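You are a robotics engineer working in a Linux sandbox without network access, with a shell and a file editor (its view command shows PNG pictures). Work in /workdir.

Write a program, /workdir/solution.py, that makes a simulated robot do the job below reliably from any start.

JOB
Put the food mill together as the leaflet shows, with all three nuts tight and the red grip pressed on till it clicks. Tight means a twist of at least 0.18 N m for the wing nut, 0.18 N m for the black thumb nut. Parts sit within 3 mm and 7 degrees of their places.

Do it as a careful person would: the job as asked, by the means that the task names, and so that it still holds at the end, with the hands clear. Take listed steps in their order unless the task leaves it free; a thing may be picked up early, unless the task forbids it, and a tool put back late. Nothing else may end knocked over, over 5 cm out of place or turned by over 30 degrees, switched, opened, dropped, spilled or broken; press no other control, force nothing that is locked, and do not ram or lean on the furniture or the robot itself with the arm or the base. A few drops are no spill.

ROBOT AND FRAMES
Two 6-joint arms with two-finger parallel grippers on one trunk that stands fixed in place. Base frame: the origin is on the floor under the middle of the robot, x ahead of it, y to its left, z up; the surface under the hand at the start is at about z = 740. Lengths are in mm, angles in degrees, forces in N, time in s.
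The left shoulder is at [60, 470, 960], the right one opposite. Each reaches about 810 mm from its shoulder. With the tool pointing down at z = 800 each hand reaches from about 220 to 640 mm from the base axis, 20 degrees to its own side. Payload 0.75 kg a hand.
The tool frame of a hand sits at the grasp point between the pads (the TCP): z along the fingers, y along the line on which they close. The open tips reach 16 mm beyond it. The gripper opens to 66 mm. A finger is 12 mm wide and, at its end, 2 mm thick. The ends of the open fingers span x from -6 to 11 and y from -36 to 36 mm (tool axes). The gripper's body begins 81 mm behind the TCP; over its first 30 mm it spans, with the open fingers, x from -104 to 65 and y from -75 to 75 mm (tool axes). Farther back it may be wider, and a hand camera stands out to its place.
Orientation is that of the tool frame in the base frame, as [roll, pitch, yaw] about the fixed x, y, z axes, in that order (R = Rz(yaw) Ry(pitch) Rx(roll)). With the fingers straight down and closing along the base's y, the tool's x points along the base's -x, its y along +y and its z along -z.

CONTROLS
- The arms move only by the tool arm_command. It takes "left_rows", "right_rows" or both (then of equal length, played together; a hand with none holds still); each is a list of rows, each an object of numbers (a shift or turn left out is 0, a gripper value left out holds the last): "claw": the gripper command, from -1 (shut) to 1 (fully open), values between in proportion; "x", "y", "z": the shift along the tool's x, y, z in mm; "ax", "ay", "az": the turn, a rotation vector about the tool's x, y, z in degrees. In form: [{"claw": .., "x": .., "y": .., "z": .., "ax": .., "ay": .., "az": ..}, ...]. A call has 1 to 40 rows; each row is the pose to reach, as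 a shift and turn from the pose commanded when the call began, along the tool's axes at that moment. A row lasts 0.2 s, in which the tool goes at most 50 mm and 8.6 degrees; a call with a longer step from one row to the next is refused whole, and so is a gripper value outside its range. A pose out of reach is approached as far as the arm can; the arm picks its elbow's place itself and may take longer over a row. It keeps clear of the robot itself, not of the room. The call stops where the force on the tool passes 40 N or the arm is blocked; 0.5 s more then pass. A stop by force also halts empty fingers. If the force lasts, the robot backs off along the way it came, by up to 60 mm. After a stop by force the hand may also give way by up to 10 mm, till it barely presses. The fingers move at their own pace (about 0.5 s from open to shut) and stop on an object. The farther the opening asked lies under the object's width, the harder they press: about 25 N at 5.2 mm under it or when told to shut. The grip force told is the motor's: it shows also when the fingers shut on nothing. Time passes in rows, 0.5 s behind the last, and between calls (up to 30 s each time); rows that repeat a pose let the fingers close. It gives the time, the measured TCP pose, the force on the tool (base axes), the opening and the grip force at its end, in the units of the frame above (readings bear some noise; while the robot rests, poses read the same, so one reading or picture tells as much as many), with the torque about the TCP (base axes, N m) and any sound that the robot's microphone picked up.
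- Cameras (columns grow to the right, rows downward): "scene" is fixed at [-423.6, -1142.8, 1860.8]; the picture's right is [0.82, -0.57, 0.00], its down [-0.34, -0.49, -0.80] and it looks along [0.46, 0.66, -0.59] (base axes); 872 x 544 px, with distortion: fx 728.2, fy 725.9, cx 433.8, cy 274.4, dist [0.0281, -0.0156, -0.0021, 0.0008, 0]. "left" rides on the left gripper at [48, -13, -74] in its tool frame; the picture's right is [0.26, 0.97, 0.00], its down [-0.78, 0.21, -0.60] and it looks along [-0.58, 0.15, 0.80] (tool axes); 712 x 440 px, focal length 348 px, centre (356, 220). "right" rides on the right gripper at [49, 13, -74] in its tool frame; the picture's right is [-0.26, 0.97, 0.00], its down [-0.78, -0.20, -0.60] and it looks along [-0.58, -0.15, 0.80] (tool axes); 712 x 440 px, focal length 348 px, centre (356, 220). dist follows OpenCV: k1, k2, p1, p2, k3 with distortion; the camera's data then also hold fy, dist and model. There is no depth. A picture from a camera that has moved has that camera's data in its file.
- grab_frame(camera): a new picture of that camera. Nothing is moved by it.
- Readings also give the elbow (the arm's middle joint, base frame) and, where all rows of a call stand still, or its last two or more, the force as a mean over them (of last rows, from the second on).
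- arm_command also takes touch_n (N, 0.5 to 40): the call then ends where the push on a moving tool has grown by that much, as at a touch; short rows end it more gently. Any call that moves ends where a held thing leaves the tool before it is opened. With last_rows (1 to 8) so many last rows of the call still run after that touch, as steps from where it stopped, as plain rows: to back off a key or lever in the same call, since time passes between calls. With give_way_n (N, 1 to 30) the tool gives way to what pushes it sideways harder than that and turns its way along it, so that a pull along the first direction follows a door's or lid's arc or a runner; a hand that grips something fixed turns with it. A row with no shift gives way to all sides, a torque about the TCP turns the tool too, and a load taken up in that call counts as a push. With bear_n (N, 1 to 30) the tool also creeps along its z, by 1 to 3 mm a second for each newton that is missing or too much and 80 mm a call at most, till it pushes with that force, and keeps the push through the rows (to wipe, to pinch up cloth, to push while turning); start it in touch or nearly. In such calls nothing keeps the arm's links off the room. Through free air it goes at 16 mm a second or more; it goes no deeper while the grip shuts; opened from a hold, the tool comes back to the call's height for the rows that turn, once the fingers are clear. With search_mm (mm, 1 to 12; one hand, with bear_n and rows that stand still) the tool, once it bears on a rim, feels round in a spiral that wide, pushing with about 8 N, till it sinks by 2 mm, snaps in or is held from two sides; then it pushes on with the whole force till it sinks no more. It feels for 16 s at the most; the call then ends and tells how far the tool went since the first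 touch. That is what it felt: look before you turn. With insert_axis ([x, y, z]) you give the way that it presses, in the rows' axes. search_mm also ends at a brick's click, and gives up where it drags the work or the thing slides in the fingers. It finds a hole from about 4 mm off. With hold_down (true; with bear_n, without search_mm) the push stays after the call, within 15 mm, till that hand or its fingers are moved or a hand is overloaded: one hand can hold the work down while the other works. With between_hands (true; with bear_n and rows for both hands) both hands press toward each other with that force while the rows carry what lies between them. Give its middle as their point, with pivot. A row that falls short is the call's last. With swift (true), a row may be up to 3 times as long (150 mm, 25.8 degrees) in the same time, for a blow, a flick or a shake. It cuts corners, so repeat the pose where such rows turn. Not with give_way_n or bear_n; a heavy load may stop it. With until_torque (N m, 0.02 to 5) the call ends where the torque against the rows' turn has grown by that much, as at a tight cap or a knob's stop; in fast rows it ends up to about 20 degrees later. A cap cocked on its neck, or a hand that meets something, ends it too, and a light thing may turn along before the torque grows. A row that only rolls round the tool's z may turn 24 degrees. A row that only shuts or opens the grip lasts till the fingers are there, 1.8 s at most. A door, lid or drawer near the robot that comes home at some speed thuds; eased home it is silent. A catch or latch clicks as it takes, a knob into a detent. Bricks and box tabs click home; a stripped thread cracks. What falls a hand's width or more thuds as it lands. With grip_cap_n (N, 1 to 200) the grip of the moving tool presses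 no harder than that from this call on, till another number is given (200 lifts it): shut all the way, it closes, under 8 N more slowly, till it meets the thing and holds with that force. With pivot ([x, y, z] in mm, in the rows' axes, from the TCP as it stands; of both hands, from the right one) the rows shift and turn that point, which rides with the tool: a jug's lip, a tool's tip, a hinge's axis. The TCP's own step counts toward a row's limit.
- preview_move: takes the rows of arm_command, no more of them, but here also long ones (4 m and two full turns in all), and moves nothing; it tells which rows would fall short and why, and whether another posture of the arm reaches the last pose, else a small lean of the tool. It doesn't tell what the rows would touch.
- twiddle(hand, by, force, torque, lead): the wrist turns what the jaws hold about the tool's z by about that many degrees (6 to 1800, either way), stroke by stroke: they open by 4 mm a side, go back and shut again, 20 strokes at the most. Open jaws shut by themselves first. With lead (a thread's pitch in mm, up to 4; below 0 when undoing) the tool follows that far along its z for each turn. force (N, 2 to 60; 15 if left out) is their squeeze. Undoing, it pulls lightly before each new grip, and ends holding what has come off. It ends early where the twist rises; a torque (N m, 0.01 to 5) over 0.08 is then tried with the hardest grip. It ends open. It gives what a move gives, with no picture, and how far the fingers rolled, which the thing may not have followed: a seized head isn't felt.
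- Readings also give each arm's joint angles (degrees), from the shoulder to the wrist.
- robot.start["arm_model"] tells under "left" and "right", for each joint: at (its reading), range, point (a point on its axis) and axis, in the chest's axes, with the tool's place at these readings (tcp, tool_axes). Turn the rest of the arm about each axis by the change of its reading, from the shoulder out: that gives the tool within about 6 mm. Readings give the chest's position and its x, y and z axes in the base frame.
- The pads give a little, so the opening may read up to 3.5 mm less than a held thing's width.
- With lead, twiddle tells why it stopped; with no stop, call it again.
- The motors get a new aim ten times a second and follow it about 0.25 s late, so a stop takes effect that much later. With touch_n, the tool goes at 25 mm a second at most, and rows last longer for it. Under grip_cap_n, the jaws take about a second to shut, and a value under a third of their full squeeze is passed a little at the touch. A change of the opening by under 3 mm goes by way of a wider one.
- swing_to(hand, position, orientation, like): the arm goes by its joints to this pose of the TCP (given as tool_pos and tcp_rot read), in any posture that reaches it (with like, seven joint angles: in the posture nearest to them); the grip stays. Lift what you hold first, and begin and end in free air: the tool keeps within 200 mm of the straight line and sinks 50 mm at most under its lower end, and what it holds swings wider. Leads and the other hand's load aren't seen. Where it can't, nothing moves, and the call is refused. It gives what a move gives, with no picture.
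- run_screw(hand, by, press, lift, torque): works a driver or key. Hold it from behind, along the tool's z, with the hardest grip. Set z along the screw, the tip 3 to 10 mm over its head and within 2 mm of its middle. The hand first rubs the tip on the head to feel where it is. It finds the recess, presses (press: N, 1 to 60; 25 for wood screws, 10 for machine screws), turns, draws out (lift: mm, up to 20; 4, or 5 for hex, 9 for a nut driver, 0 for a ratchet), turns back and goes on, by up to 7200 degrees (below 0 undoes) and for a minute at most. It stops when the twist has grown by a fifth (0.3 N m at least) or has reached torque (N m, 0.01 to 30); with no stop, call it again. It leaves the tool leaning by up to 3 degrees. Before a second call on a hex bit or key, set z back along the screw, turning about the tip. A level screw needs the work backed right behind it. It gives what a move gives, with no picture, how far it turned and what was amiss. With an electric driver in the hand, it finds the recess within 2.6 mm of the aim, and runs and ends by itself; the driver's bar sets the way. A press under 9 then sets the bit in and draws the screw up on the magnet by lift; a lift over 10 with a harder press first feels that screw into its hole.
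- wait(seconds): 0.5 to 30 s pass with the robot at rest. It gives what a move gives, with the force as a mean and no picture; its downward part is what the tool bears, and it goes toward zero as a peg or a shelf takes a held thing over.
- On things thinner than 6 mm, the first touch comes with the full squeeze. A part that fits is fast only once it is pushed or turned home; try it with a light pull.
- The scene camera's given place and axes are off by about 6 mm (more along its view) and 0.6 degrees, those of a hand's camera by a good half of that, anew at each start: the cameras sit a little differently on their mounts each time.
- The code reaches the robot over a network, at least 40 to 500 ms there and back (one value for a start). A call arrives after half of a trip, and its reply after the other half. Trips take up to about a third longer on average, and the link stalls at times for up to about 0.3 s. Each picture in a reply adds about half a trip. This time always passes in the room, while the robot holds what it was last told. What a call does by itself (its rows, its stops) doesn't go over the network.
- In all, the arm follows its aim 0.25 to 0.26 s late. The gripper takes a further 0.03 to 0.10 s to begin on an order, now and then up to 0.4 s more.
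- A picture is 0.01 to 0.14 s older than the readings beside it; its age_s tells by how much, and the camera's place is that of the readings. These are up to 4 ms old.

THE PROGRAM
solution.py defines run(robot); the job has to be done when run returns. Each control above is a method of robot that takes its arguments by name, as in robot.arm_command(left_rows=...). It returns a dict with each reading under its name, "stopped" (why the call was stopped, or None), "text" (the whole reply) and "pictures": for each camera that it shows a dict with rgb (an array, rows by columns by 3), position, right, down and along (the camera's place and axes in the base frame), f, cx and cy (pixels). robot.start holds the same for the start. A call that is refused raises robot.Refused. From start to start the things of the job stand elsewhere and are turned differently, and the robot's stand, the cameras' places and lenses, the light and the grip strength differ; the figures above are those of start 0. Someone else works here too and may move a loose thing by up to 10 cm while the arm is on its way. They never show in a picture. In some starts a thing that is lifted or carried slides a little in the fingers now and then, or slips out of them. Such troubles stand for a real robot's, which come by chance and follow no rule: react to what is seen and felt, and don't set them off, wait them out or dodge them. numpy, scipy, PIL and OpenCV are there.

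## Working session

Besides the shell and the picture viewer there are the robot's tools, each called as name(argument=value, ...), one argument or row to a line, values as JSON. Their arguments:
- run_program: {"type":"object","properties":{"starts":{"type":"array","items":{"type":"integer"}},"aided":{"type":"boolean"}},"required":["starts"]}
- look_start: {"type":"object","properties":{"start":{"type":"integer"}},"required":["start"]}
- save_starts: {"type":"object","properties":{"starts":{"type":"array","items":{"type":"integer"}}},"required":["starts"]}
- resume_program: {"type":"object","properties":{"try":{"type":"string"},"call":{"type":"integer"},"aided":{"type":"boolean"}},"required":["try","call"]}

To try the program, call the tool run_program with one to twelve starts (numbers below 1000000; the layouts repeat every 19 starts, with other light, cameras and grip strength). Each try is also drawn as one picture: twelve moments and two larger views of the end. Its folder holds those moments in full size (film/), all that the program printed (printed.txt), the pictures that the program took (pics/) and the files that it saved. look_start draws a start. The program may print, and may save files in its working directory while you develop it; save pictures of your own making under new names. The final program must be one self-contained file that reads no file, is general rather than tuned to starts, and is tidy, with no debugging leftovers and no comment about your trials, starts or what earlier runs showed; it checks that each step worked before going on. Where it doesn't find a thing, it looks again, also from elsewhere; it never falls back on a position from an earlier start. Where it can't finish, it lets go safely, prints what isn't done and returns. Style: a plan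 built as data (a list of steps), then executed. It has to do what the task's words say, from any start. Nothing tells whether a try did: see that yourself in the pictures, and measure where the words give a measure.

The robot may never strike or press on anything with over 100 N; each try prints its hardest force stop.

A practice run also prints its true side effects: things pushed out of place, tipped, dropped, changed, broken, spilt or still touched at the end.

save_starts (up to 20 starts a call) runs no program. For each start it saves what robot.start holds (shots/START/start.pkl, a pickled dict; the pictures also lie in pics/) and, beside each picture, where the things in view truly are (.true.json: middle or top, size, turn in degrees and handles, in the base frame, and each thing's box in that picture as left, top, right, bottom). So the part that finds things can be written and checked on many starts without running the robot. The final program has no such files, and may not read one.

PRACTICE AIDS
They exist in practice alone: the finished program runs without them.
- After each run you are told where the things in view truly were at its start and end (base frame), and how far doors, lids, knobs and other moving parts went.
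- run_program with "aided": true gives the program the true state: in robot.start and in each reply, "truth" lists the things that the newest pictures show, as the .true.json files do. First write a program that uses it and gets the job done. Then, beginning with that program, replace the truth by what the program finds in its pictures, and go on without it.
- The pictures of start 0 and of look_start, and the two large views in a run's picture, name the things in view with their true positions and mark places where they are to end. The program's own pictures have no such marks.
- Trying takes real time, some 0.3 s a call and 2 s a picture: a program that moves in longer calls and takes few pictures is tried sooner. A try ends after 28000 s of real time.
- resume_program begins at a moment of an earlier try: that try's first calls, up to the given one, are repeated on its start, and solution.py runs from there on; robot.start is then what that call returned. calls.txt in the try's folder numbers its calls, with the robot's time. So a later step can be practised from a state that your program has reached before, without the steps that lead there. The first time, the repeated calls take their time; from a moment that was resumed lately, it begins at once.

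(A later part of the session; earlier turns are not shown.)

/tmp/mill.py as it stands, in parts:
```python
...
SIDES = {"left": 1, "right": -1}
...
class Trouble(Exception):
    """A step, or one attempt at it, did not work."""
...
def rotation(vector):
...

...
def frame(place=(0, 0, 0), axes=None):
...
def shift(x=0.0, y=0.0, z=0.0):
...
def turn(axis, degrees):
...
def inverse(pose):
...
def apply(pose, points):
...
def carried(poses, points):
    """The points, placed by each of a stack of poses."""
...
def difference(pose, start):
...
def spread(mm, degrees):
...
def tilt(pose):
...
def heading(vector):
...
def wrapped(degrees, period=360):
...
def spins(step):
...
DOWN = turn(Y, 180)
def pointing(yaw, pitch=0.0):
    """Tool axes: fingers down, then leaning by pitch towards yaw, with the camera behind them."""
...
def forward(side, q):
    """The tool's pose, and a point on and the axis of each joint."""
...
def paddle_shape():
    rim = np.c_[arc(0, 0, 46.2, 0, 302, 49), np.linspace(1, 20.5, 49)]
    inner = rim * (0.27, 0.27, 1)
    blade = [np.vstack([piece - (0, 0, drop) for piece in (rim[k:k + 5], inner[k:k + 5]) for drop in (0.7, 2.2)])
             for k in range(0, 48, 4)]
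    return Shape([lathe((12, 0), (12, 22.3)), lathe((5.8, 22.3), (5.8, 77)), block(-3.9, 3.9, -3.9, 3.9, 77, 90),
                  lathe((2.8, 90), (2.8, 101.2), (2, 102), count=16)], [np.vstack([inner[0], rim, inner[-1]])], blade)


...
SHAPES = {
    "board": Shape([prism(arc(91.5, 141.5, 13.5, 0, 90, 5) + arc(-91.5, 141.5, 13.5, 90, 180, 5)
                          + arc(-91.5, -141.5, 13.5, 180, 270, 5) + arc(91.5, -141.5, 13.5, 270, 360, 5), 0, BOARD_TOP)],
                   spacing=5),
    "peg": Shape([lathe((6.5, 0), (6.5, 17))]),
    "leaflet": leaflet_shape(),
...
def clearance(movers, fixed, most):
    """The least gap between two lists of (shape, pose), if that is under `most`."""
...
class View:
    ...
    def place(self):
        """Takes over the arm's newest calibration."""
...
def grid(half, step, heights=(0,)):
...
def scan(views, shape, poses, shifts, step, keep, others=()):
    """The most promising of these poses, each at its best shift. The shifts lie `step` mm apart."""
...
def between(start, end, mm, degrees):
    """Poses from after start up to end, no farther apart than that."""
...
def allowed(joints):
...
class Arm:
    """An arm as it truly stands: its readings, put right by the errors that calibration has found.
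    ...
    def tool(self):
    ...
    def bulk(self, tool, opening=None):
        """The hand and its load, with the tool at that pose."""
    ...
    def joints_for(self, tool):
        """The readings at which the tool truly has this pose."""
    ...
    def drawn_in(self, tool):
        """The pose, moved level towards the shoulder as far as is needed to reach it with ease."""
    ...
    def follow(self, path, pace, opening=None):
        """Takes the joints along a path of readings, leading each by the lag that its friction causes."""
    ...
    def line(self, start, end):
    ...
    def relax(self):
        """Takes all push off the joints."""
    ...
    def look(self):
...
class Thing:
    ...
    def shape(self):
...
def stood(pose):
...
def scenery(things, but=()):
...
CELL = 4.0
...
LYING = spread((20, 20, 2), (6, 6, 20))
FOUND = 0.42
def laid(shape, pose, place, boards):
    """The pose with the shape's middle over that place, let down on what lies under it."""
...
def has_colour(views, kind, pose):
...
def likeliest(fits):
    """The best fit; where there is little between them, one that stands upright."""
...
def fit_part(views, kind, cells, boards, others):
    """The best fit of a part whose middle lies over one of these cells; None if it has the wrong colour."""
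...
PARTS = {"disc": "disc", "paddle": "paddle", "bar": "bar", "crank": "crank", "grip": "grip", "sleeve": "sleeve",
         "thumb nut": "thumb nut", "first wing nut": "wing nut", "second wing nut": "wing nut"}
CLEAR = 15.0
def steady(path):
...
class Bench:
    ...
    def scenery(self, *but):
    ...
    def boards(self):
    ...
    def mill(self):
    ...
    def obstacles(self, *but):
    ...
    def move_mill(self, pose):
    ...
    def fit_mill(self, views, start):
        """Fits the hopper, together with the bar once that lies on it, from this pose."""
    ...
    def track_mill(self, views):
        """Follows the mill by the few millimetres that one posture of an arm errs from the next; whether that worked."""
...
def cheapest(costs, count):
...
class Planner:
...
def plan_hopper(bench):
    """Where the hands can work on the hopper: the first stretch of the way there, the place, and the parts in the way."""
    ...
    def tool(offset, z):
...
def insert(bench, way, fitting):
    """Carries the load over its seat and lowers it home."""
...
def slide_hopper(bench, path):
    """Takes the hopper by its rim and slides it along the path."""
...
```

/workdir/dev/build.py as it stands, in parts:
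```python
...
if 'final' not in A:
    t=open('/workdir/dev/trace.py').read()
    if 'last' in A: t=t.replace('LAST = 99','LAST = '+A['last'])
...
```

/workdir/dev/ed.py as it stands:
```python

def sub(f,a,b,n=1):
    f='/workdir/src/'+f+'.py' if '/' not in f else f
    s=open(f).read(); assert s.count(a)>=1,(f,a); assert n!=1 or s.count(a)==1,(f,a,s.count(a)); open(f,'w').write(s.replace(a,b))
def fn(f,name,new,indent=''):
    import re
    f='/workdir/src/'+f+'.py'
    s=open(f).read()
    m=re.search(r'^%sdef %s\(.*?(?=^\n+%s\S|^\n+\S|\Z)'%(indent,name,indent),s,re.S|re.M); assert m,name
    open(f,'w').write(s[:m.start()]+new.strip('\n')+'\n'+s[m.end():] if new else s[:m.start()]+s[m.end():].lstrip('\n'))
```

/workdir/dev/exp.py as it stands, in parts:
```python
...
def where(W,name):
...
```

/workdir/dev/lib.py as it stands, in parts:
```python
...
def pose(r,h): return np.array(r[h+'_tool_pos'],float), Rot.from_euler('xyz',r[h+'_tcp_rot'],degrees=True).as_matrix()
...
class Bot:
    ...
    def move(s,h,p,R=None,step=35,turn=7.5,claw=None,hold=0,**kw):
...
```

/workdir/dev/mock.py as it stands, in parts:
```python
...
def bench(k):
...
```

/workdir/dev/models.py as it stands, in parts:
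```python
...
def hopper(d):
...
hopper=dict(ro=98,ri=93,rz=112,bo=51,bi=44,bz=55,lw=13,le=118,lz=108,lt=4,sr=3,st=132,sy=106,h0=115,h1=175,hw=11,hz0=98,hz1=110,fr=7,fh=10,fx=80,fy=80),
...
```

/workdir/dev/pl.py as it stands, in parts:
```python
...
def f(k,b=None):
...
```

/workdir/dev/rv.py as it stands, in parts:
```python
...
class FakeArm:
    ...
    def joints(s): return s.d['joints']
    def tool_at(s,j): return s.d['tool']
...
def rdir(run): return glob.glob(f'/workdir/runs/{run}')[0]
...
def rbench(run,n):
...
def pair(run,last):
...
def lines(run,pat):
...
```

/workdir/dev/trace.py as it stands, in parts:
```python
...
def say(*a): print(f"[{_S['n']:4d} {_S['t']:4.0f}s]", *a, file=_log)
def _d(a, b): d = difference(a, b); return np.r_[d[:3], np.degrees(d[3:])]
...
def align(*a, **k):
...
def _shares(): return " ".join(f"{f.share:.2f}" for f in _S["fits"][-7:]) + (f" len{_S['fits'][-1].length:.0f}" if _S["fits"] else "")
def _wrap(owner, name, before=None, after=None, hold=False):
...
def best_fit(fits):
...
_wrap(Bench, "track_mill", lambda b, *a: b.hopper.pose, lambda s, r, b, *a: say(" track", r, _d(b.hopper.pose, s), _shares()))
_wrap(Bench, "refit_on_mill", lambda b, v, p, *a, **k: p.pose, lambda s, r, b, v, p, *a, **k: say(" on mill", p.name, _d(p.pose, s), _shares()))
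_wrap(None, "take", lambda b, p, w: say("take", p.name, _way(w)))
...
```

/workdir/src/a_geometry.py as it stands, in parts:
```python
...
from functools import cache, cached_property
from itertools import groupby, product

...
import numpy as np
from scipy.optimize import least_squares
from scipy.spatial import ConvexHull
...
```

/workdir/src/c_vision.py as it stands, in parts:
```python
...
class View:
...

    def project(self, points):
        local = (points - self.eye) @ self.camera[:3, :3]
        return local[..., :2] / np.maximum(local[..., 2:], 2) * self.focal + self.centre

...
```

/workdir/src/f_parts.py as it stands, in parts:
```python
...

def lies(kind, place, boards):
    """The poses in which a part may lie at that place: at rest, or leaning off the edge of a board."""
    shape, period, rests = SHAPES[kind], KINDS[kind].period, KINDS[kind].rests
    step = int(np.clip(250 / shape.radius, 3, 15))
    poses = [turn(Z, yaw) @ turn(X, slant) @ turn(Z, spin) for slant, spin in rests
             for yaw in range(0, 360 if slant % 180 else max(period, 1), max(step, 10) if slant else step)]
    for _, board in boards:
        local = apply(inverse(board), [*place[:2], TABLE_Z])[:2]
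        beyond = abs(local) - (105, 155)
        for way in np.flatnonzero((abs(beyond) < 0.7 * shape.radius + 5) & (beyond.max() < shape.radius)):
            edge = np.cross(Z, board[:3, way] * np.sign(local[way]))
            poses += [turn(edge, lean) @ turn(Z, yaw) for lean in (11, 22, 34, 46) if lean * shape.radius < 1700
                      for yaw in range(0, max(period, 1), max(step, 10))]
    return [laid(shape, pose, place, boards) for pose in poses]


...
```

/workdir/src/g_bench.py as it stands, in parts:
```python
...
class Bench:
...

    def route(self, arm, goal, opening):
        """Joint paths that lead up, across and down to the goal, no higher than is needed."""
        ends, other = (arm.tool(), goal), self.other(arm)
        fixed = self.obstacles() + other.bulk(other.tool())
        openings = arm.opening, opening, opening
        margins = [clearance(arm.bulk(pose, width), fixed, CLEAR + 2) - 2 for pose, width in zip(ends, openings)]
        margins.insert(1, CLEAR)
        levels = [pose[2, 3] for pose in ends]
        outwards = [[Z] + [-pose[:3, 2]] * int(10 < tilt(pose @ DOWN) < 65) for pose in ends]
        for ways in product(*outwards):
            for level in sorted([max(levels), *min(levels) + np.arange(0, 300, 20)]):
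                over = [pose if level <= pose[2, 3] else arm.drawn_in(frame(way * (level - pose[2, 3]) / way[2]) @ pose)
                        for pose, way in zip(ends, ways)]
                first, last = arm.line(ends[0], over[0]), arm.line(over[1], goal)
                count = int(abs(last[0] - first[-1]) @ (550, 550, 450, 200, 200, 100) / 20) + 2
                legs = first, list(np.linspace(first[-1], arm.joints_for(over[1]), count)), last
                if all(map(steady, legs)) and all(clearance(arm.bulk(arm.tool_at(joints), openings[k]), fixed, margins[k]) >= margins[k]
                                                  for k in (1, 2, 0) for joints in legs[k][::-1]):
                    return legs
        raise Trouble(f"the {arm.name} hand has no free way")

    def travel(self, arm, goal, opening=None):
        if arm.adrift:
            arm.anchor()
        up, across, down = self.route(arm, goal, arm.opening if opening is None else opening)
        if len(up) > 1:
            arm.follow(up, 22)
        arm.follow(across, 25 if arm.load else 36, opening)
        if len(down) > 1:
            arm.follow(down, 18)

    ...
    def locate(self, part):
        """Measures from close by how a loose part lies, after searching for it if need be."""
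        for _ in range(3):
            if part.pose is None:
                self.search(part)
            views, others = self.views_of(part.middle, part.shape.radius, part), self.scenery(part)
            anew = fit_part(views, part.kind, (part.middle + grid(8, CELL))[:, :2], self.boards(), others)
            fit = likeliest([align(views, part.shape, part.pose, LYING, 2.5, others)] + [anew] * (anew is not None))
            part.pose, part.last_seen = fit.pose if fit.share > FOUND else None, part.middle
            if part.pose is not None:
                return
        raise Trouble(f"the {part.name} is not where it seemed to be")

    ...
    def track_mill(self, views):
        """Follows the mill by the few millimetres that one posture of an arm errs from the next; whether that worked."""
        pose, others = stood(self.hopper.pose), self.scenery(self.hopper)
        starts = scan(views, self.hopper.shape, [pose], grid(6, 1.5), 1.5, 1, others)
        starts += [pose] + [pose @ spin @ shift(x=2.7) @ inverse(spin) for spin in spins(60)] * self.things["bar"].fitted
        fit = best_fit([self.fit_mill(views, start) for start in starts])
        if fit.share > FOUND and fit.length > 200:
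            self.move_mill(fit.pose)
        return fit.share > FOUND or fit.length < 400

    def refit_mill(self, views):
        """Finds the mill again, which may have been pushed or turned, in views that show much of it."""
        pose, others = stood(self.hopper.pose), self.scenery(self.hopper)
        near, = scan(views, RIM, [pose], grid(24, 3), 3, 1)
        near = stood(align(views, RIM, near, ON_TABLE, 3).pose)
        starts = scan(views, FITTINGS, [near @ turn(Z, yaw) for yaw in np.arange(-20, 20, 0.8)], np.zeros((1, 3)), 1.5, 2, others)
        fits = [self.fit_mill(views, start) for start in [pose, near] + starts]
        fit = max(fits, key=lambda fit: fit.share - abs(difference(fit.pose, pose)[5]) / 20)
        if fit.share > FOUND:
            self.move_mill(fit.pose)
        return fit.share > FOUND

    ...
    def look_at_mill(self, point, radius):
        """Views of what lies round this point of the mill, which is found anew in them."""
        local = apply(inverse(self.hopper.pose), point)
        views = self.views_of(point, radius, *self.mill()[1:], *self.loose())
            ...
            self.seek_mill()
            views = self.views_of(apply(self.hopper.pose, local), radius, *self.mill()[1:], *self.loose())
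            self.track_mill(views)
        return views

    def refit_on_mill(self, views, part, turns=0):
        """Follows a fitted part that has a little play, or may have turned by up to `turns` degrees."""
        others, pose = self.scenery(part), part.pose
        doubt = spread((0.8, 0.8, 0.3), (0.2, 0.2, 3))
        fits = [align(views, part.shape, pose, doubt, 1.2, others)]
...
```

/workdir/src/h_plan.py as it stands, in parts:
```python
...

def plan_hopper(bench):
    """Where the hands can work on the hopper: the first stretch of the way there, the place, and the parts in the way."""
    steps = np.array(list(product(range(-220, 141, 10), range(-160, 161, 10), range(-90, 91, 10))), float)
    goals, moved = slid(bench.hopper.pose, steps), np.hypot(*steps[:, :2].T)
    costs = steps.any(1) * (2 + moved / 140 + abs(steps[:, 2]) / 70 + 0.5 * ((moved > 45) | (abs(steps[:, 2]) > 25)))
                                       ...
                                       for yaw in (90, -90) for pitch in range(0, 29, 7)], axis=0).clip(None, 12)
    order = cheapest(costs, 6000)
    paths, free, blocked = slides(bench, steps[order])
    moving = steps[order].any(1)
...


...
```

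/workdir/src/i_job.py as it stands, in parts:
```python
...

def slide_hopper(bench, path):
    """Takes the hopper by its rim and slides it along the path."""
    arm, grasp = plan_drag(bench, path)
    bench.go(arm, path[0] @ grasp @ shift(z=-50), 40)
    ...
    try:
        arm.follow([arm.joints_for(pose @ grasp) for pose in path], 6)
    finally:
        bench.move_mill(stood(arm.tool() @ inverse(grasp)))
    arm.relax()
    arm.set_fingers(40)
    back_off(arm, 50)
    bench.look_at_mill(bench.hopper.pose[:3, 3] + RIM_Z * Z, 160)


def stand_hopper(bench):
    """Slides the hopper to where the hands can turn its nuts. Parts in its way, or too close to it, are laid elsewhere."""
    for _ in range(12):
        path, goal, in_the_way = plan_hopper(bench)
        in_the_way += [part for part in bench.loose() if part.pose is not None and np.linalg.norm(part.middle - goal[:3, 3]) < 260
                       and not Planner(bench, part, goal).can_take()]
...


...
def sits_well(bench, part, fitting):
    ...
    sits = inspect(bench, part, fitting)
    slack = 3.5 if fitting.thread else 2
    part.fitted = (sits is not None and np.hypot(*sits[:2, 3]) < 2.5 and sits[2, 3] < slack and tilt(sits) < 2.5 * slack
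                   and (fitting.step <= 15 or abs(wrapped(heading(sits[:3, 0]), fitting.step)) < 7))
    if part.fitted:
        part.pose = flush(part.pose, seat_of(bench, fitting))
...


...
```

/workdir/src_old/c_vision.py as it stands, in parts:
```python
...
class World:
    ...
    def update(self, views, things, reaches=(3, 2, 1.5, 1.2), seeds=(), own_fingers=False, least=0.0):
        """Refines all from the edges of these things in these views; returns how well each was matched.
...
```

```bash
cd /workdir/runs; for r in 028_start41 028_start48 028_start38 028_start51; do echo $r; awk '/==== 1/{p=1} /==== 2/{p=0} p' $r/trace.txt | grep -E "slide|mill|take|TROUBLE" | sed -E 's/\] [0-9. ]*len[0-9]*/]/' | cut -c1-150; done
```

```text
028_start41
[  59   96s] slide [436.6 100.9] 0 [416.6  60.9] 0
[  72  139s]  mill True [-1.   9.3  0.6 -0.1 -0.   7.7]
[  72  139s] slide [424.4  81.2] 9 [414.4  61.2] -1
[  84  161s]  mill True [-2.4 10.5  0.6 -0.2 -0.   6.8]
[  84  161s] slide [420.3  81.1] 8 [420.3  61.1] -2
[ 100  197s]  mill True [-2.1 12.1  0.8 -0.2 -0.   7.3]
[ 105  207s] take grip left cost 1.0 hold 27 tilt 7->7 open 43/43 to [400.  425.  748.9] t0
[ 107  212s] TROUBLE Trouble('the grip has moved')  <take:1727 <w:2195 <relay:1764 <stand_hopper:1945 <carry_out:2122
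[ 119  230s] take grip left cost 1.4 hold 27 tilt 1->0 open 43/43 to [325.  425.  748.9] t0
[ 140  267s] take second wing nut left cost 3.3 hold 4.5 tilt 30->28 open 30/30 to [575.  300.  748.9] t0
[ 147  280s] TROUBLE Trouble('the left hand has no free way')  <route:1239 <travel:1244 <go:1260 <set_down:1752 <relay:1765 <stand_hopper:1945
[ 148  285s] TROUBLE Trouble('the left hand has no free way')  <route:1239 <travel:1244 <go:1260 <set_down:1752 <lay_aside:1777 <recover:1788
[ 157  310s] slide [416.7  78. ] 8 [416.7  58. ] -2
[ 171  334s]  mill True [-7.8  9.4  0.4  0.1  0.1  6.6]
[ 171  334s] slide [416.1  76.8] 8 [386.1  56.8] -2
[ 183  358s]  mill True [ 3.3  0.1  1.1 -0.   0.   1.4]
028_start48
[  71  162s] take sleeve right cost 1.2 hold 31 tilt 0->0 open 38/38 to [ 425.  -225.   748.9] t0
[  89  193s] slide [474.6   5.3] -1 [404.6  35.3] -1
[ 105  230s]  mill True [-3.6 -4.1  0.2 -0.  -0.  -1.9]
[ 105  230s] slide [418.9  19.4] -5 [408.9  39.4] -5
[ 121  268s]  mill True [-2.8 -1.9 -0.  -0.1 -0.   2.5]
[ 121  268s] slide [419.   28.9] -4 [409.   38.9] -4
[ 137  307s]  mill True [ 0.9 -0.9  0.2 -0.   0.   1.9]
[ 137  307s] slide [419.3  30.4] -3 [409.3  40.4] -3
[ 153  345s]  mill True [-2.4 -1.5  0.2 -0.  -0.   2. ]
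[ 153  345s] slide [419.4  30.8] -3 [409.4  40.8] -3
[ 169  383s]  mill True [-1.3 -2.2  0.5  0.4  0.2  2.5]
[ 169  383s] slide [420.6  31.1] -2 [410.6  41.1] 8
[ 185  423s]  mill True [ -0.2 -10.9   0.2   0.   -0.   -6. ]
[ 185  423s] slide [415.5  27.2] 0 [405.5  37.2] 0
[ 201  463s]  mill True [-1.1 -1.5 -0.2 -0.   0.1 -2. ]
028_start38
028_start51
[  59  126s] slide [424.8  14.2] -5 [384.8  34.2] 15
[  71  175s]  mill True [-5.   3.  -0.   0.2  0.1 -1.8]
```

```bash
cd /workdir; cat dev/mock.py dev/pl.py dev/load.py; sed -n '/take second wing/,/slide/p' runs/028_start41/trace.txt | cut -c1-200; ls runs/028_start41/ov | tr '\n' ' ' | cut -c1-900; sed -n 140,158p runs/028_start41/calls.txt | cut -c1-200
```

```text
from off import *
import mill
def make(k):
    arms,views,T,B=cached(k)
    st=pickle.load(open(f'/workdir/data/survey{k}.pkl','rb'))[0]
    rb=FakeRobot(); rb.start=st; b=Bench(rb)
    for a in b.arms: a.errors=arms[a.name].errors
    for n,p in zip(('left board','right board','hopper','leaflet'),B): b.things[n].pose=p
    t0=time.time(); b.find_loose(views)
    print(k,round(time.time()-t0),[(t.name[:6],None if t.pose is None else round(tilt(t.pose))) for t in b.loose() if t.pose is None or tilt(t.pose)>6],flush=True)
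    pickle.dump((b.top,{n:t.pose for n,t in b.things.items()},[a.errors for a in b.arms],st),open(f'/workdir/data/cache/mock{k}.pkl','wb'))
def bench(k):
    top,poses,E,st=pickle.load(open(f'/workdir/data/cache/mock{k}.pkl','rb'))
    rb=FakeRobot(); rb.start=st; b=Bench(rb); b.top=top
    for n,p in poses.items(): b.things[n].pose=p
    for a,e in zip(b.arms,E): a.errors=e
    return b
if __name__=='__main__': par(make,KS)
from mock import *
def desc(w):
    if w is None: return 'None'
    t=w.start@w.grasp; e=w.target@w.grasp
    return f"{w.arm.name[0]} c{w.cost:.1f} h{w.hold.height:.0f} tilt{tilt(t@DOWN):.0f}->{tilt(e@DOWN):.0f} o{w.opening:.0f}/{w.release:.0f} to{w.target[:2,3].round()} t{tilt(w.target):.0f}"
def f(k,b=None):
    b=b or bench(k); out=[f'== {k}']; T0=time.time()
    def log(s): out.append(f'{time.time()-T0:5.1f} {s}')
    def relay(b,p,w):
        log(f'RELAY {p.name} @{p.pose[:2,3].round()} t{tilt(p.pose):.0f}: {desc(w)}')
        if w is None: raise Trouble('STUCK')
        p.pose=w.target if tilt(w.target)>40 else laid(p.shape,levelled(w.target),apply(w.target,p.shape.middle),b.boards())
    def slide(b,path):
        log(f'SLIDE {path[0,:2,3].round()} {heading(path[0,:3,0]):.0f} -> {path[-1,:2,3].round()} {heading(path[-1,:3,0]):.0f}'); b.move_mill(path[-1])
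    class Done(Exception): pass
    def take(b,p,w):
        log(f'{p.name} @{p.pose[:2,3].round()} t{tilt(p.pose):.0f}: {desc(w)}'); p.pose,p.fitted=w.target,True; raise Done
    mill.relay,mill.slide_hopper,mill.take=relay,slide,take; b.locate=lambda p:None
    try:
        for s in PLAN[1:-1]:
            try: s.action(b,*s.fittings)
            except Done: pass
            if s.action is screw_on:
                F=s.fittings[0]; n=b.things[F.part]; n.pose=n.pose@shift(z=-F.thread)
                st=[upright_strain(a,[n.pose[:3,3]+40*Z])[0] for a in b.arms]; arm=b.arms[np.argmin(st)]
                log(f'  turn {arm.name} {min(st):.1f}')
                if F.base=='crank':
                    t=plan_post(b,b.other(arm),frame(n.pose[:3,3]+23*Z)@DOWN); log(f'  post {t[:3,3].round()} strain {b.other(arm).strain(t[None])[0]:.1f}')
    except Exception as e:
        import traceback; log('FAIL '+(repr(e) if isinstance(e,Trouble) else traceback.format_exc()[-500:]))
    print('\n'.join(out),flush=True)
if __name__=='__main__': par(f,[int(a) for a in sys.argv[1:]] or KS)
import glob,sys
sys.path.insert(0,'/workdir/dev')
SRC=''.join(open(f).read() for f in sorted(glob.glob('/workdir/src/*.py')))
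open('/tmp/mill.py','w').write(SRC); sys.path.insert(0,'/tmp')
from mill import *
import pickle
from sheet import sheet
np.set_printoptions(precision=2,suppress=True,linewidth=170)
def draw(v,items,scale=1,crop=None,gamma=1,others=(),in_hand=False,cloud=False):
    im=cv2.resize((255*(v.rgb/255.)**gamma).astype(np.uint8),None,fx=scale,fy=scale,interpolation=cv2.INTER_CUBIC)
    for i,(sh,p) in enumerate(items):
        u=v.project(apply(p,sh.cloud)) if cloud else v.outline(sh,p,items[:i]+items[i+1:]+list(others),not in_hand).pixels
        for x,y in ((u+.5)*scale-.5).clip(-50,5000): cv2.circle(im,(int(x*4),int(y*4)),2,(0,255,0),-1,cv2.LINE_AA,2)
    return im if crop is None else im[crop[1]*scale:crop[3]*scale,crop[0]*scale:crop[2]*scale]
def eul(T): return Rotation.from_matrix(T[:3,:3]).as_euler('xyz',degrees=True)
[ 140  267s] take second wing nut left cost 3.3 hold 4.5 tilt 30->28 open 30/30 to [575.  300.  748.9] t0
[ 144  276s]  settle [ 0.  -0.9 -0.1]
[ 147  280s]  grip o12.8 [-0.1 -0.1  0.3 -0.2  1.6 -0.3] 0.54 0.59 0.59 0.57 len464
[ 147  280s] TROUBLE Trouble('the left hand has no free way')  <route:1239 <travel:1244 <go:1260 <set_down:1752 <relay:1765 <stand_hopper:1945
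[ 148  285s] TROUBLE Trouble('the left hand has no free way')  <route:1239 <travel:1244 <go:1260 <set_down:1752 <lay_aside:1777 <recover:1788
[ 153  304s]  grip o12.8 [ 0.1 -0.  -0.1  0.2 -1.1 -0. ] 0.62 0.63 0.66 0.65 len470
[ 154  306s]  let go second wing nut [299.1 224.4 741. ] t0
[ 157  310s] slide [416.7  78. ] 8 [416.7  58. ] -2
0006.pkl 0008.pkl 0010.pkl 0012.pkl 0014.pkl 0016.pkl 0018.pkl 0020.pkl 0025.pkl 0027.pkl 0029.pkl 0031.pkl 0033.pkl 0035.pkl 0037.pkl 0039.pkl 0042.pkl 0044.pkl 0046.pkl 0048.pkl 0053.pkl 0055.pkl 0057.pkl 0059.pkl 0062.jpg 0062.pkl 0070.jpg 0070.pkl 0072.jpg 0072.pkl 0074.jpg 0074.pkl 0082.jpg 0082.pkl 0084.jpg 0084.pkl 0088.jpg 0088.pkl 0098.jpg 0098.pkl 0100.jpg 0100.pkl 0103.jpg 0103.pkl 0105.jpg 0105.pkl 0107.jpg 0107.pkl 0109.jpg 0109.pkl 0111.jpg 0111.pkl 0113.jpg 0113.pkl 0115.jpg 0115.pkl 0117.jpg 0117.pkl 0119.jpg 0119.pkl 0121.jpg 0121.pkl 0125.jpg 0125.pkl 0129.jpg 0129.pkl 0137.jpg 0137.pkl 0140.jpg 0140.pkl 0143.jpg 0143.pkl 0147.jpg 0147.pkl 0153.jpg 0153.pkl 0161.jpg 0161.pkl 0169.jpg 0169.pkl 0171.jpg 0171.pkl 0173.jpg 0173.pkl 0181.jpg 0181.pkl 0183.jpg 0183.pkl 0185.jpg 0185.pkl 0187.jpg 0187.pkl 0189.jpg 0189.pkl 0194.jpg 0194.pkl 0197.jpg 0197.pkl 0200.jpg 0200.pkl 
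140 266.7 s grab_frame
141 272.1 s arm_command
142 274.1 s arm_command
143 274.2 s grab_frame
144 276.3 s arm_command
145 277.9 s arm_command
146 279.5 s arm_command
147 279.6 s grab_frame
148 285.1 s arm_command
149 292.7 s arm_command
150 298.1 s arm_command
151 302.3 s arm_command
152 303.8 s arm_command
153 303.9 s grab_frame
154 306.0 s arm_command
155 306.8 s arm_command
156 308.4 s arm_command
157 309.8 s arm_command
158 312.4 s arm_command
```

```bash
cd /workdir; export OMP_NUM_THREADS=1 OPENBLAS_NUM_THREADS=1; cat >> dev/rv.py <<'E'
def fbench(run,n):
    "a bench with real Arm objects; the other arm parked"
    b,v,held,d=rbench(run,n)
    st=max((pickle.load(open(f,'rb')) for f in glob.glob(rdir(run)+'/state*.pkl')),key=lambda s:s['n'] if s['n']<=n else -1)
    class L: pass
    link=L(); link.reading={}; link.sounds=[]; arms=[]
    for name,s in zip(SIDES,st['arms']):
        a=Arm.__new__(Arm); a.link,a.name,a.side=link,name,SIDES[name]; a.errors,a.aim,a.adrift,a.given_mount=s; a.load=a.hold=a.taken=a.grip=None
        q=d['joints'] if name==d['arm'] else a.joints_for(frame((270,480*a.side,1080))@DOWN)
        T=forward(a.side,q)[0]
        link.reading.update({f'{name}_tool_pos':T[:3,3],f'{name}_tcp_rot':Rotation.from_matrix(T[:3,:3]).as_euler('xyz',degrees=True),f'{name}_opening':d['opening'] if name==d['arm'] else 66})
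        if name==d['arm']:
            me=a
            if v.arm.load: a.load,a.hold,a.grip,a.taken=v.arm.load,v.arm.hold,v.arm.grip,v.arm.taken
        arms.append(a)
    b.arms,b.link=arms,link
    return b,me,v
E
cat > /tmp/t5.py <<'E'
import sys; sys.path.insert(0,'/workdir/dev')
from rv import *
b,a,v=fbench('028_start41',147)
T=a.tool(); print(T, np.degrees(a.joints()))
fixed=b.obstacles()
for way in (Z,-T[:3,2]):
  for h in (0,10,20,40,60,80,120,160,200):
    P=a.drawn_in(frame(way*h/way[2])@T)
    print(h,P[:3,3],np.degrees(a.joints_for(P)),[(i,round(g,1)) for i,f in enumerate(fixed) if (g:=clearance(a.bulk(P),[f],17))<17])
E
python /tmp/t5.py
```

```text
[[ -0.87  -0.01   0.5  298.87]
 [ -0.02   1.    -0.    67.28]
 [ -0.5   -0.01  -0.87 773.88]
 [  0.     0.     0.     1.  ]] [ 68.9   35.67 101.22 -42.07  43.12 104.97]
0 [298.87  67.28 773.88] [ 68.9   35.67 101.22 -42.07  43.12 104.97] [(0, np.float64(15.3))]
10 [298.87  67.28 783.88] [ 68.9   34.32 101.27 -41.05  44.05 103.59] []
20 [298.87  67.28 793.88] [ 68.9   33.   101.26 -40.06  45.03 102.23] []
40 [298.87  67.28 813.88] [ 68.9   30.46 101.04 -38.16  47.09  99.57] []
60 [298.87  67.28 833.88] [ 68.9   28.05 100.57 -36.4   49.29  97.  ] [(5, np.float64(10.8))]
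80 [298.87  67.28 853.88] [ 68.9   25.79  99.86 -34.77  51.63  94.52] [(5, np.float64(1.0))]
120 [298.87  67.28 893.88] [ 68.9   21.77  97.67 -31.93  56.66  89.86] []
160 [298.87  67.28 933.88] [ 68.9   18.46  94.47 -29.64  62.09  85.57] []
200 [298.87  67.28 973.88] [ 68.9   15.94  90.22 -27.85  67.86  81.57] []
0 [298.87  67.28 773.88] [ 68.9   35.67 101.22 -42.07  43.12 104.97] [(0, np.float64(15.3))]
10 [293.1   67.29 783.88] [ 69.63  34.07 101.78 -41.13  44.22 104.4 ] []
20 [287.33  67.3  793.88] [ 70.36  32.5  102.26 -40.2   45.37 103.84] []
40 [275.79  67.31 813.88] [ 71.85  29.45 102.97 -38.4   47.85 102.72] [(0, np.float64(7.8))]
60 [264.25  67.33 833.88] [ 73.36  26.54 103.35 -36.69  50.53 101.65] [(0, np.float64(-3.7))]
80 [252.71  67.34 853.88] [ 74.89  23.78 103.39 -35.1   53.41 100.64] [(0, np.float64(-7.1))]
120 [229.62  67.37 893.88] [ 78.02  18.82 102.48 -32.33  59.69  98.87] [(0, np.float64(-3.1))]
160 [206.54  67.4  933.88] [ 81.22  14.71 100.23 -30.16  66.57  97.44] []
200 [183.45  67.44 973.88] [ 84.46  11.56  96.64 -28.57  73.9   96.3 ] []
```

```bash
cd /workdir; export OMP_NUM_THREADS=1 OPENBLAS_NUM_THREADS=1; cat > /tmp/e1.py <<'E'
import sys; sys.path.insert(0,'/workdir/dev')
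from ed import *
sub('g_bench','''        starts += [pose] + [pose @ spin @ shift(x=2.7) @ inverse(spin) for spin in spins(60)] * self.things["bar"].fitted
        fit = best_fit([self.fit_mill(views, start) for start in starts])
''','''        if self.things["bar"].fitted:
            starts += [pose @ spin @ shift(x=2.7) @ inverse(spin) for spin in spins(60)]
        fit = best_fit([self.fit_mill(views, start) for start in starts + [pose]])
''')
sub('g_bench','''            self.track_mill(views)
        return views
''','''            self.track_mill(views)
        for view in views:
            fit = align([view], self.hopper.shape, self.hopper.pose, spread(0.7, 0.2), 1, self.scenery(self.hopper))
            if fit.share > FOUND:
                view.move(self.hopper.pose @ inverse(fit.pose))
        return views
''')
sub('c_vision','''    def project(self, points):''','''    def move(self, change):
        self.slack = difference(change @ self.tool, self.arm.tool_at(self.joints))
        self.place()

    def project(self, points):''')
fn('g_bench','route','''
    def route(self, arm, goal, opening):
        """Joint paths that lead up, across and down to the goal, no higher than is needed."""
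        start, other = arm.tool(), self.other(arm)
        fixed, levels = self.obstacles() + other.bulk(other.tool()), (start[2, 3], goal[2, 3])

        def free(path, width, margin):
            return steady(path) and all(clearance(arm.bulk(arm.tool_at(joints), width), fixed, margin) >= margin
                                        for joints in path[::-1])

        def way_up(pose, width, level, margin):
            if level <= pose[2, 3]:
                return [arm.joints_for(pose)]
            margin = clearance(arm.bulk(pose, width), fixed, margin + 2) - 2
            ways = [Z] + [-pose[:3, 2]] * int(10 < tilt(pose @ DOWN) < 65) + [Z + 0.3 * spin[:3, 0] for spin in spins(60)]
            paths = (arm.line(pose, arm.drawn_in(frame(way * (level - pose[2, 3]) / way[2]) @ pose)) for way in ways)
            return next(([arm.joints_for(pose)] + path for path in paths if free(path, width, margin)), None)

        for margin, level in product((CLEAR, 5), sorted([max(levels), *min(levels) + np.arange(0, 300, 20)])):
            up = way_up(start, arm.opening, level, margin)
            down = up and way_up(goal, opening, level, margin)
            if down:
                count = int(abs(down[-1] - up[-1]) @ (550, 550, 450, 200, 200, 100) / 20) + 2
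                across = list(np.linspace(up[-1], down[-1], count))
                if free(across, opening, margin):
                    return up[1:], across, down[::-1][1:]
        raise Trouble(f"the {arm.name} hand has no free way")
''','    ')
sub('g_bench','if len(up) > 1:','if up:'); sub('g_bench','if len(down) > 1:','if down:')
sub('f_parts','''def lies(kind, place, boards):''','''def rested(shape, pose, boards):
    """The pose, put right by the way in which the shape comes to rest on the ground, where it has such a way."""
    middle = apply(pose, shape.middle)
    arms = apply(pose, shape.cloud) - middle
    axes = np.c_[np.linalg.svd(arms[:, :2], full_matrices=False)[2], [0, 0]]
    axes /= [[np.sqrt((np.cross(axis, arms) ** 2).sum(1).mean())] for axis in axes]
    steps = grid(2.01, 0.2)[:, :2]
    poses = np.array([laid(shape, frame(axes=rotation(step @ axes)) @ pose, middle, boards) for step in steps])
    rises = carried(poses, shape.middle[None])[:, 0, 2] - middle[2]
    best = (rises + 0.05 * (steps ** 2).sum(1)).argmin()
    return shift(z=-rises[best] / 2) @ poses[best] if abs(steps[best]).max() < 1.9 and abs(rises[best]) < 6 else pose


def lies(kind, place, boards):''')
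sub('g_bench','''            part.pose, part.last_seen = fit.pose if fit.share > FOUND else None, part.middle
            if part.pose is not None:
                return
''','''            if fit.share > FOUND and has_colour(views, part.kind, fit.pose):
                part.pose = rested(part.shape, fit.pose, self.boards())
                return
            part.pose, part.last_seen = None, part.middle
''')
sub('i_job','''    slack = 3.5 if fitting.thread else 2
    part.fitted = (sits is not None and np.hypot(*sits[:2, 3]) < 2.5 and sits[2, 3] < slack and tilt(sits) < 2.5 * slack
                   and (fitting.step <= 15 or abs(wrapped(heading(sits[:3, 0]), fitting.step)) < 7))
''','''    slack = 3.5 if fitting.thread else 2.5
    part.fitted = bool(sits is not None and np.hypot(*sits[:2, 3]) < 2.5 and sits[2, 3] < slack and tilt(sits) < 2.5 * slack
                       and (fitting.step <= 15 or abs(wrapped(heading(sits[:3, 0]), fitting.step)) < 7))
''')
sub('i_job','''    try:
        arm.follow([arm.joints_for(pose @ grasp) for pose in path], 6)
    finally:
        bench.move_mill(stood(arm.tool() @ inverse(grasp)))
    arm.relax()
''','''    goal = path[-1]
    for _ in range(3):
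        try:
            arm.follow([arm.joints_for(pose @ grasp) for pose in path], 6)
        finally:
            bench.move_mill(stood(arm.tool() @ inverse(grasp)))
        bench.track_swing(arm.look(), apply(arm.tool(), 8 * Z))
        path = between(path[-1], stood(goal @ inverse(bench.hopper.pose) @ path[-1]), 5, 2)
        if (np.linalg.norm(difference(goal, bench.hopper.pose) / spread(5, 4)) < 1
                or not allowed(arm.joints_for(path[-1] @ grasp))):
            break
    arm.relax()
''')
sub('g_bench','''    def refit_mill(self, views):''','''    def track_swing(self, view, pinch):
        """Follows the hopper as it swings about the place where the fingers pinch its rim."""
        poses = [frame(pinch) @ turn(Z, yaw) @ frame(-pinch) @ self.hopper.pose for yaw in np.arange(-12, 12.1, 0.75)]
        starts = scan([view], self.hopper.shape, poses, grid(4.5, 1.5), 1.5, 3, self.scenery(self.hopper))
        fit = best_fit([self.fit_mill([view], start) for start in starts])
        if fit.share > FOUND:
            self.move_mill(fit.pose)

    def refit_mill(self, views):''')
sub('h_plan','''    order = cheapest(costs, 6000)
''','''    nearby = gaussian_filter(costs.clip(None, 25).reshape(*map(len, ranges)), (0.5, 0.5, 0.35)).ravel()
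    costs = np.where(steps.any(1), np.maximum(costs, nearby) + reluctance, costs)
    order = cheapest(costs, 6000)
''')
sub('h_plan','''    steps = np.array(list(product(range(-220, 141, 10), range(-160, 161, 10), range(-90, 91, 10))), float)
''','''    ranges = range(-220, 141, 10), range(-160, 161, 10), range(-90, 91, 10)
    steps = np.array(list(product(*ranges)), float)
''')
sub('h_plan','def plan_hopper(bench):','def plan_hopper(bench, reluctance):')
sub('a_geometry','from scipy.optimize','from scipy.ndimage import gaussian_filter\nfrom scipy.optimize')
sub('a_geometry','groupby, ','')
sub('i_job','''    for _ in range(12):
        path, goal, in_the_way = plan_hopper(bench)
''','''    arrivals = 0
    for _ in range(12):
        path, goal, in_the_way = plan_hopper(bench, reluctance=1.5 * arrivals)
''')
sub('i_job','''            slide_hopper(bench, path)
        else:''','''            slide_hopper(bench, path)
            arrivals += np.allclose(path[-1], goal)
        else:''')
sub('/workdir/dev/trace.py','_wrap(Bench, "refit_on_mill"','''_wrap(Bench, "track_swing", lambda b, *a: b.hopper.pose, lambda s, r, b, *a: say(" swing", _d(b.hopper.pose, s), b.hopper.pose[:2, 3], round(heading(b.hopper.pose[:3, 0])), _shares()))
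_wrap(Bench, "refit_on_mill"''')
E
python /tmp/e1.py; cat > /tmp/t5.py <<'E'
import sys,time; sys.path.insert(0,'/workdir/dev')
from rv import *
np.set_printoptions(precision=1)
b,a,v=fbench('028_start41',147)
t=time.time(); r=b.route(a,frame((575,300,800))@pointing(-20,28),13); print([len(x) for x in r],time.time()-t, a.tool_at(r[0][-1])[:3,3])
for run in sorted(glob.glob('/workdir/runs/028_*')):
  run=run.split('/')[-1]
  for n,l in lines(run,'take '):
    nm=l.split('take ')[1].split(' left')[0].split(' right')[0]
    n2=min(int(f[:4]) for f in os.listdir(rdir(run)+'/ov') if int(f[:4])>n)
    d=pickle.load(open(f'{rdir(run)}/ov/{n2:04d}.pkl','rb')); P=d['things'][nm]
    B=[(SHAPES['board'],d['things'][k]) for k in ('left board','right board')]
    t=time.time(); Q=rested(SHAPES[PARTS[nm]],P,B); print(run[-2:],nm,f't{tilt(P):.1f}->{tilt(Q):.1f} z {P[2,3]:.1f}->{Q[2,3]:.1f} {time.time()-t:.2f}s', 'same' if Q is P else '')
E
python /tmp/t5.py; python dev/pl.py 2>&1 | grep -E "==|SLIDE|RELAY|FAIL|turn" | cut -c1-130 | awk '/turn/{printf " %s%s",substr($3,1,1),$4; next}{printf "\n%s",$0}'
```

```text
[13, 47, 10] 0.7651019096374512 [277.9  30.9 913.9]
38 disc t1.6->0.0 z 749.6->749.3 0.06s 
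38 paddle t0.3->2.1 z 749.7->749.6 0.10s 
38 sleeve t0.7->0.1 z 751.1->750.0 0.06s 
38 bar t12.2->12.2 z 750.6->750.6 0.06s same
38 bar t1.2->1.2 z 855.1->855.1 0.06s same
38 first wing nut t0.4->0.4 z 742.8->742.8 0.05s same
41 grip t0.3->0.3 z 741.6->740.8 0.06s 
41 grip t0.7->0.5 z 741.8->741.0 0.06s 
41 second wing nut t2.2->0.2 z 740.7->740.3 0.05s 
41 disc t1.2->0.1 z 749.5->749.3 0.06s 
41 paddle t0.2->2.1 z 748.2->748.8 0.10s 
41 sleeve t0.5->0.5 z 739.7->739.9 0.06s 
41 bar t3.4->3.2 z 747.9->747.3 0.06s 
41 first wing nut t0.3->0.3 z 740.8->740.4 0.05s 
46 disc t0.8->0.1 z 750.0->749.5 0.05s 
46 paddle t14.0->14.1 z 743.4->743.2 0.06s 
46 sleeve t0.2->0.2 z 750.0->749.5 0.04s 
46 bar t7.1->7.1 z 746.6->745.8 0.04s 
46 first wing nut t0.5->0.5 z 742.1->741.1 0.05s 
47 disc t0.7->0.1 z 750.7->749.9 0.06s 
47 paddle t0.3->2.1 z 750.6->750.1 0.09s 
47 sleeve t0.3->0.3 z 751.2->750.1 0.06s 
47 bar t4.2->3.6 z 748.6->747.7 0.06s 
47 first wing nut t0.9->0.9 z 750.7->749.9 0.05s 
48 sleeve t0.4->0.3 z 741.0->740.5 0.06s 
48 disc t0.4->0.0 z 750.2->749.6 0.06s 
48 paddle t0.2->2.2 z 749.7->749.6 0.09s 
48 paddle t0.1->2.2 z 749.8->749.6 0.09s 
48 sleeve t0.5->0.4 z 750.2->749.6 0.06s 
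48 bar t0.1->0.1 z 751.3->750.2 0.06s 
48 first wing nut t0.7->0.9 z 742.0->741.0 0.05s 
51 disc t12.7->9.5 z 750.1->749.1 0.06s 
51 paddle t10.6->10.4 z 745.1->743.6 0.09s 
51 sleeve t0.5->0.4 z 752.0->750.5 0.06s 
51 bar t1.0->0.1 z 743.5->741.8 0.06s 
51 first wing nut t0.8->0.8 z 743.3->741.7 0.05s 

== 1
  1.5 SLIDE [443.  16.] 4 -> [403.  36.] 4 r0.0 l0.0 l0.2
== 3
  0.8 SLIDE [437. 101.] -0 -> [417.  61.] -10 r0.0 l0.0 l0.0
== 2
  1.6 SLIDE [438.  35.] 178 -> [358.  55.] 178 l0.0
 10.7 RELAY second wing nut @[430. -95.] t125: r c14.4 h10 tilt15->19 o47/47 to[ 457. -175.] t121 r0.0 l0.0
== 4
  1.0 RELAY crank @[516. -25.] t11: r c3.3 h7 tilt24->35 o36/36 to[ 642. -321.] t0
  1.7 SLIDE [560. 125.] -179 -> [410.  55.] -179 l0.0 r0.0 l0.0
== 5
  1.7 RELAY crank @[288.   8.] t1: l c3.1 h12 tilt14->14 o36/36 to[508. 271.] t0
  2.5 SLIDE [433.  45.] -0 -> [363.  25.] -0 r0.0 l0.0 l0.0
== 7
  1.1 RELAY crank @[401. -72.] t1: r c1.0 h7 tilt1->0 o36/36 to[ 521. -167.] t0
  1.8 SLIDE [472. 107.] 1 -> [402.  47.] 1 r0.0 l0.0 l0.0
== 6
  0.7 SLIDE [444.   8.] -175 -> [374.  28.] -175 l0.0
 10.2 RELAY second wing nut @[ 297. -154.] t126: r c14.2 h10 tilt1->5 o47/47 to[ 343. -200.] t121 r0.0 l0.0
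== 8
  1.4 SLIDE [440.  -3.] -0 -> [380.  27.] -0 r0.0 l0.0 l0.0
== 9
  0.6 SLIDE [479.  90.] 2 -> [409.  50.] 2 r0.0 l0.0 l0.0
== 11
  0.9 SLIDE [515. 132.] -90 -> [385. 102.] -40 l0.0
  6.8 RELAY second wing nut @[296. -33.] t0: r c5.9 h10 tilt28->28 o47/47 to[275. -50.] t0 l0.0 l0.0
== 10
  6.2 RELAY sleeve @[344.  -7.] t1: r c0.8 h31 tilt8->7 o38/38 to[ 425. -225.] t0
  7.1 SLIDE [475.   5.] -2 -> [405.  35.] -2 r0.0 l0.0 l0.3
== 13
  0.7 SLIDE [425.  14.] -5 -> [385.  34.] 5 r0.0 l0.0 l0.0
== 12
  1.2 SLIDE [401. 156.] -2 -> [371. 216.] -2
  1.7 RELAY crank @[441.  -1.] t27: l c3.2 h12 tilt21->7 o36/36 to[446. 392.] t0
  2.4 SLIDE [371. 216.] -2 -> [361.  96.] -2 r0.0 l0.0 l0.0
== 14
  0.8 SLIDE [408.  93.] 0 -> [368.  83.] 0 r0.0 l0.0 l0.0
== 17
  0.7 SLIDE [445.  51.] 0 -> [365.  61.] 0
  7.0 RELAY first wing nut @[511. -85.] t125: r c14.6 h10 tilt15->19 o47/47 to[ 482. -200.] t121 r0.0 l0.0 l0.0
== 18
  1.2 RELAY crank @[331.  20.] t1: r c1.1 h7 tilt7->7 o36/36 to[ 504. -183.] t0
  2.6 RELAY grip @[322.  97.] t1: l c0.8 h27 tilt1->0 o43/43 to[425. 325.] t0
  3.1 SLIDE [565.  49.] 179 -> [355.  49.] 179 l0.0 r0.0 l0.0
```

```bash
cd /workdir; export OMP_NUM_THREADS=1 OPENBLAS_NUM_THREADS=1; cat > /tmp/e1.py <<'E'
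import sys; sys.path.insert(0,'/workdir/dev')
from ed import *
sub('b_shapes','''    blade = [np.vstack([piece - (0, 0, drop) for piece in (rim[k:k + 5], inner[k:k + 5]) for drop in (0.7, 2.2)])
             for k in range(0, 48, 4)]''','''    blade = [np.vstack([np.maximum(piece[k:k + 5] - drop * Z, (-50, -50, 0)) for piece in (rim, inner) for drop in (0.7, 2.2)])
             for k in range(0, 48, 4)]''')
fn('f_parts','rested','''
def rested(views, shape, fit, boards, others):
    """The pose of a fit, put right by the way in which the shape comes to rest, as far as the views agree."""
    middle = apply(fit.pose, shape.middle)
    arms = apply(fit.pose, shape.cloud) - middle
    axes = np.c_[np.linalg.svd(arms[:, :2], full_matrices=False)[2], [0, 0]]
    axes /= [[np.sqrt((np.cross(axis, arms) ** 2).sum(1).mean())] for axis in axes]
    steps = grid(3.61, 0.2)[:, :2]
    poses = np.array([laid(shape, frame(axes=rotation(step @ axes)) @ fit.pose, middle, boards) for step in steps])
    rises = carried(poses, shape.middle[None])[:, 0, 2] - middle[2]
    best = (rises + 0.05 * (steps ** 2).sum(1)).argmin()
    calm = align(views, shape, shift(z=-rises[best]) @ poses[best], spread(3, (0.003, 0.003, 3)), 1.5, others)
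    drop = (laid(shape, calm.pose, apply(calm.pose, shape.middle), boards) - calm.pose)[2, 3]
    return shift(z=drop / 2) @ calm.pose if calm.share > fit.share - 0.06 and abs(drop) < 6 else fit.pose
''')
sub('g_bench','rested(part.shape, fit.pose, self.boards())','rested(views, part.shape, fit, self.boards(), others)')
E
python /tmp/e1.py; cat > /tmp/t5.py <<'E'
import sys,time,re; sys.path.insert(0,'/workdir/dev')
from rv import *
import mill
np.set_printoptions(precision=1)
F=[]; al=mill.align
def al2(*a,**k): F.append(al(*a,**k)); return F[-1]
mill.align=al2
for run in sorted(glob.glob('/workdir/runs/02[78]_*')):
  run=run.split('/')[-1]
  for n,l in lines(run,'locate '):
    nm=l.split('locate ')[1].split(' [')[0]
    b,V,d=pair(run,n); p=b.things[nm]
    if p.pose is None: continue
    o=b.scenery(p)
    anew=fit_part(V,p.kind,(p.middle+grid(8,CELL))[:,:2],b.boards(),o)
    fit=likeliest([align(V,p.shape,p.pose,LYING,2.5,o)]+[anew]*(anew is not None)); P=fit.pose
    t=time.time(); Q=rested(V,p.shape,fit,b.boards(),o); print(run[-2:],nm,f't{tilt(P):.1f}->{tilt(F[-1].pose):.1f} z {P[2,3]:.1f}->{Q[2,3]:.1f} sh {fit.share:.2f}->{F[-1].share:.2f}', 'same' if Q is P else '',has_colour(V,p.kind,P),re.findall(r'tilt \d+',l))
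E
python /tmp/t5.py
```

```text
t0 disc t2.0->0.1 z 750.4->750.4 sh 0.71->0.62 same True ['tilt 0']
t0 disc t1.3->0.0 z 750.0->749.1 sh 0.62->0.57  True ['tilt 0']
t9 disc t1.0->0.2 z 749.6->749.4 sh 0.73->0.69  True ['tilt 0']
t9 disc t1.1->0.1 z 749.6->749.1 sh 0.72->0.68  True ['tilt 0']
t9 paddle t0.1->0.1 z 748.5->748.7 sh 0.76->0.76  True ['tilt 0']
t9 paddle t0.2->0.1 z 748.6->748.8 sh 0.73->0.73  True ['tilt 0']
t9 sleeve t0.3->0.3 z 749.8->749.5 sh 0.83->0.83  True ['tilt 0']
t9 bar t3.3->3.3 z 747.7->747.3 sh 0.90->0.89  True ['tilt 4']
t9 first wing nut t1.4->0.8 z 750.9->750.0 sh 0.58->0.58  True ['tilt 0']
t9 first wing nut t0.9->0.6 z 749.2->749.2 sh 0.71->0.70  True ['tilt 0']
t9 second wing nut t1.0->0.8 z 750.6->749.8 sh 0.53->0.52  True ['tilt 0']
38 disc t1.6->0.0 z 749.6->749.6 sh 0.73->0.62 same True ['tilt 0']
38 paddle t0.3->0.0 z 749.7->749.4 sh 0.72->0.69  True ['tilt 0']
38 sleeve t0.7->0.1 z 751.1->750.0 sh 0.75->0.72  True ['tilt 0']
38 bar t12.2->3.8 z 750.6->750.6 sh 0.93->0.79 same True ['tilt 4']
38 bar t1.2->0.2 z 855.1->855.1 sh 0.86->0.87 same True ['tilt 0']
38 first wing nut t0.4->22.1 z 742.8->742.8 sh 0.57->0.27 same True ['tilt 1']
41 grip t0.3->0.3 z 741.6->740.9 sh 0.42->0.43  True ['tilt 0']
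41 grip t0.7->0.5 z 741.8->741.0 sh 0.71->0.69  True ['tilt 0']
41 second wing nut t2.2->0.2 z 740.7->740.3 sh 0.65->0.65  True ['tilt 0']
41 disc t1.2->0.1 z 749.5->749.5 sh 0.73->0.67 same True ['tilt 0']
41 paddle t0.2->0.2 z 748.2->748.6 sh 0.72->0.74  True ['tilt 0']
41 sleeve t0.5->0.5 z 739.7->739.9 sh 0.82->0.78  True ['tilt 0']
41 bar t3.4->3.2 z 747.9->747.3 sh 0.91->0.91  True ['tilt 3']
41 first wing nut t0.3->0.3 z 740.8->740.4 sh 0.62->0.62  True ['tilt 0']
46 disc t0.8->0.1 z 750.0->749.4 sh 0.65->0.64  True ['tilt 0']
46 paddle t14.0->14.4 z 743.4->743.3 sh 0.66->0.65  True ['tilt 14']
46 sleeve t0.2->0.2 z 750.0->749.6 sh 0.82->0.81  True ['tilt 0']
46 bar t7.1->7.1 z 746.6->745.8 sh 0.80->0.80  True ['tilt 7']
46 first wing nut t0.5->0.5 z 742.1->741.1 sh 0.73->0.73  True ['tilt 0']
47 disc t0.7->0.1 z 750.7->749.8 sh 0.70->0.69  True ['tilt 0']
47 paddle t0.3->0.1 z 750.6->749.8 sh 0.65->0.64  True ['tilt 0']
47 sleeve t0.3->0.3 z 751.2->750.2 sh 0.63->0.61  True ['tilt 0']
47 bar t4.2->3.6 z 748.6->747.7 sh 0.91->0.91  True ['tilt 4']
47 first wing nut t0.9->0.9 z 750.7->749.9 sh 0.64->0.64  True ['tilt 0']
48 sleeve t0.4->0.3 z 741.0->740.5 sh 0.71->0.70  True ['tilt 0']
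48 disc t0.4->0.0 z 750.2->749.5 sh 0.59->0.58  True ['tilt 0']
48 paddle t0.2->0.0 z 749.7->749.4 sh 0.67->0.68  True ['tilt 0']
48 paddle t0.1->0.1 z 749.8->749.4 sh 0.66->0.66  True ['tilt 0']
48 sleeve t0.5->0.4 z 750.2->749.6 sh 0.63->0.61  True ['tilt 0']
48 bar t0.1->0.1 z 751.3->750.2 sh 0.86->0.86  True ['tilt 0']
48 first wing nut t0.7->0.9 z 742.0->741.0 sh 0.68->0.67  True ['tilt 0']
51 disc t12.7->9.5 z 750.1->749.2 sh 0.43->0.40  True ['tilt 12']
51 paddle t10.6->10.5 z 745.1->743.6 sh 0.46->0.47  True ['tilt 10']
51 sleeve t0.5->0.4 z 752.0->750.6 sh 0.52->0.51  True ['tilt 0']
51 bar t1.0->0.1 z 743.5->741.8 sh 0.73->0.73  True ['tilt 0']
51 first wing nut t0.8->0.8 z 743.3->742.0 sh 0.57->0.66  True ['tilt 0']
```

```bash
cd /workdir; sed -i 's/calm.share > fit.share - 0.06/calm.share > 0.8 * fit.share/' src/f_parts.py; python dev/build.py resume=028_start46:7 attempts=2
```

```text
call 210
```

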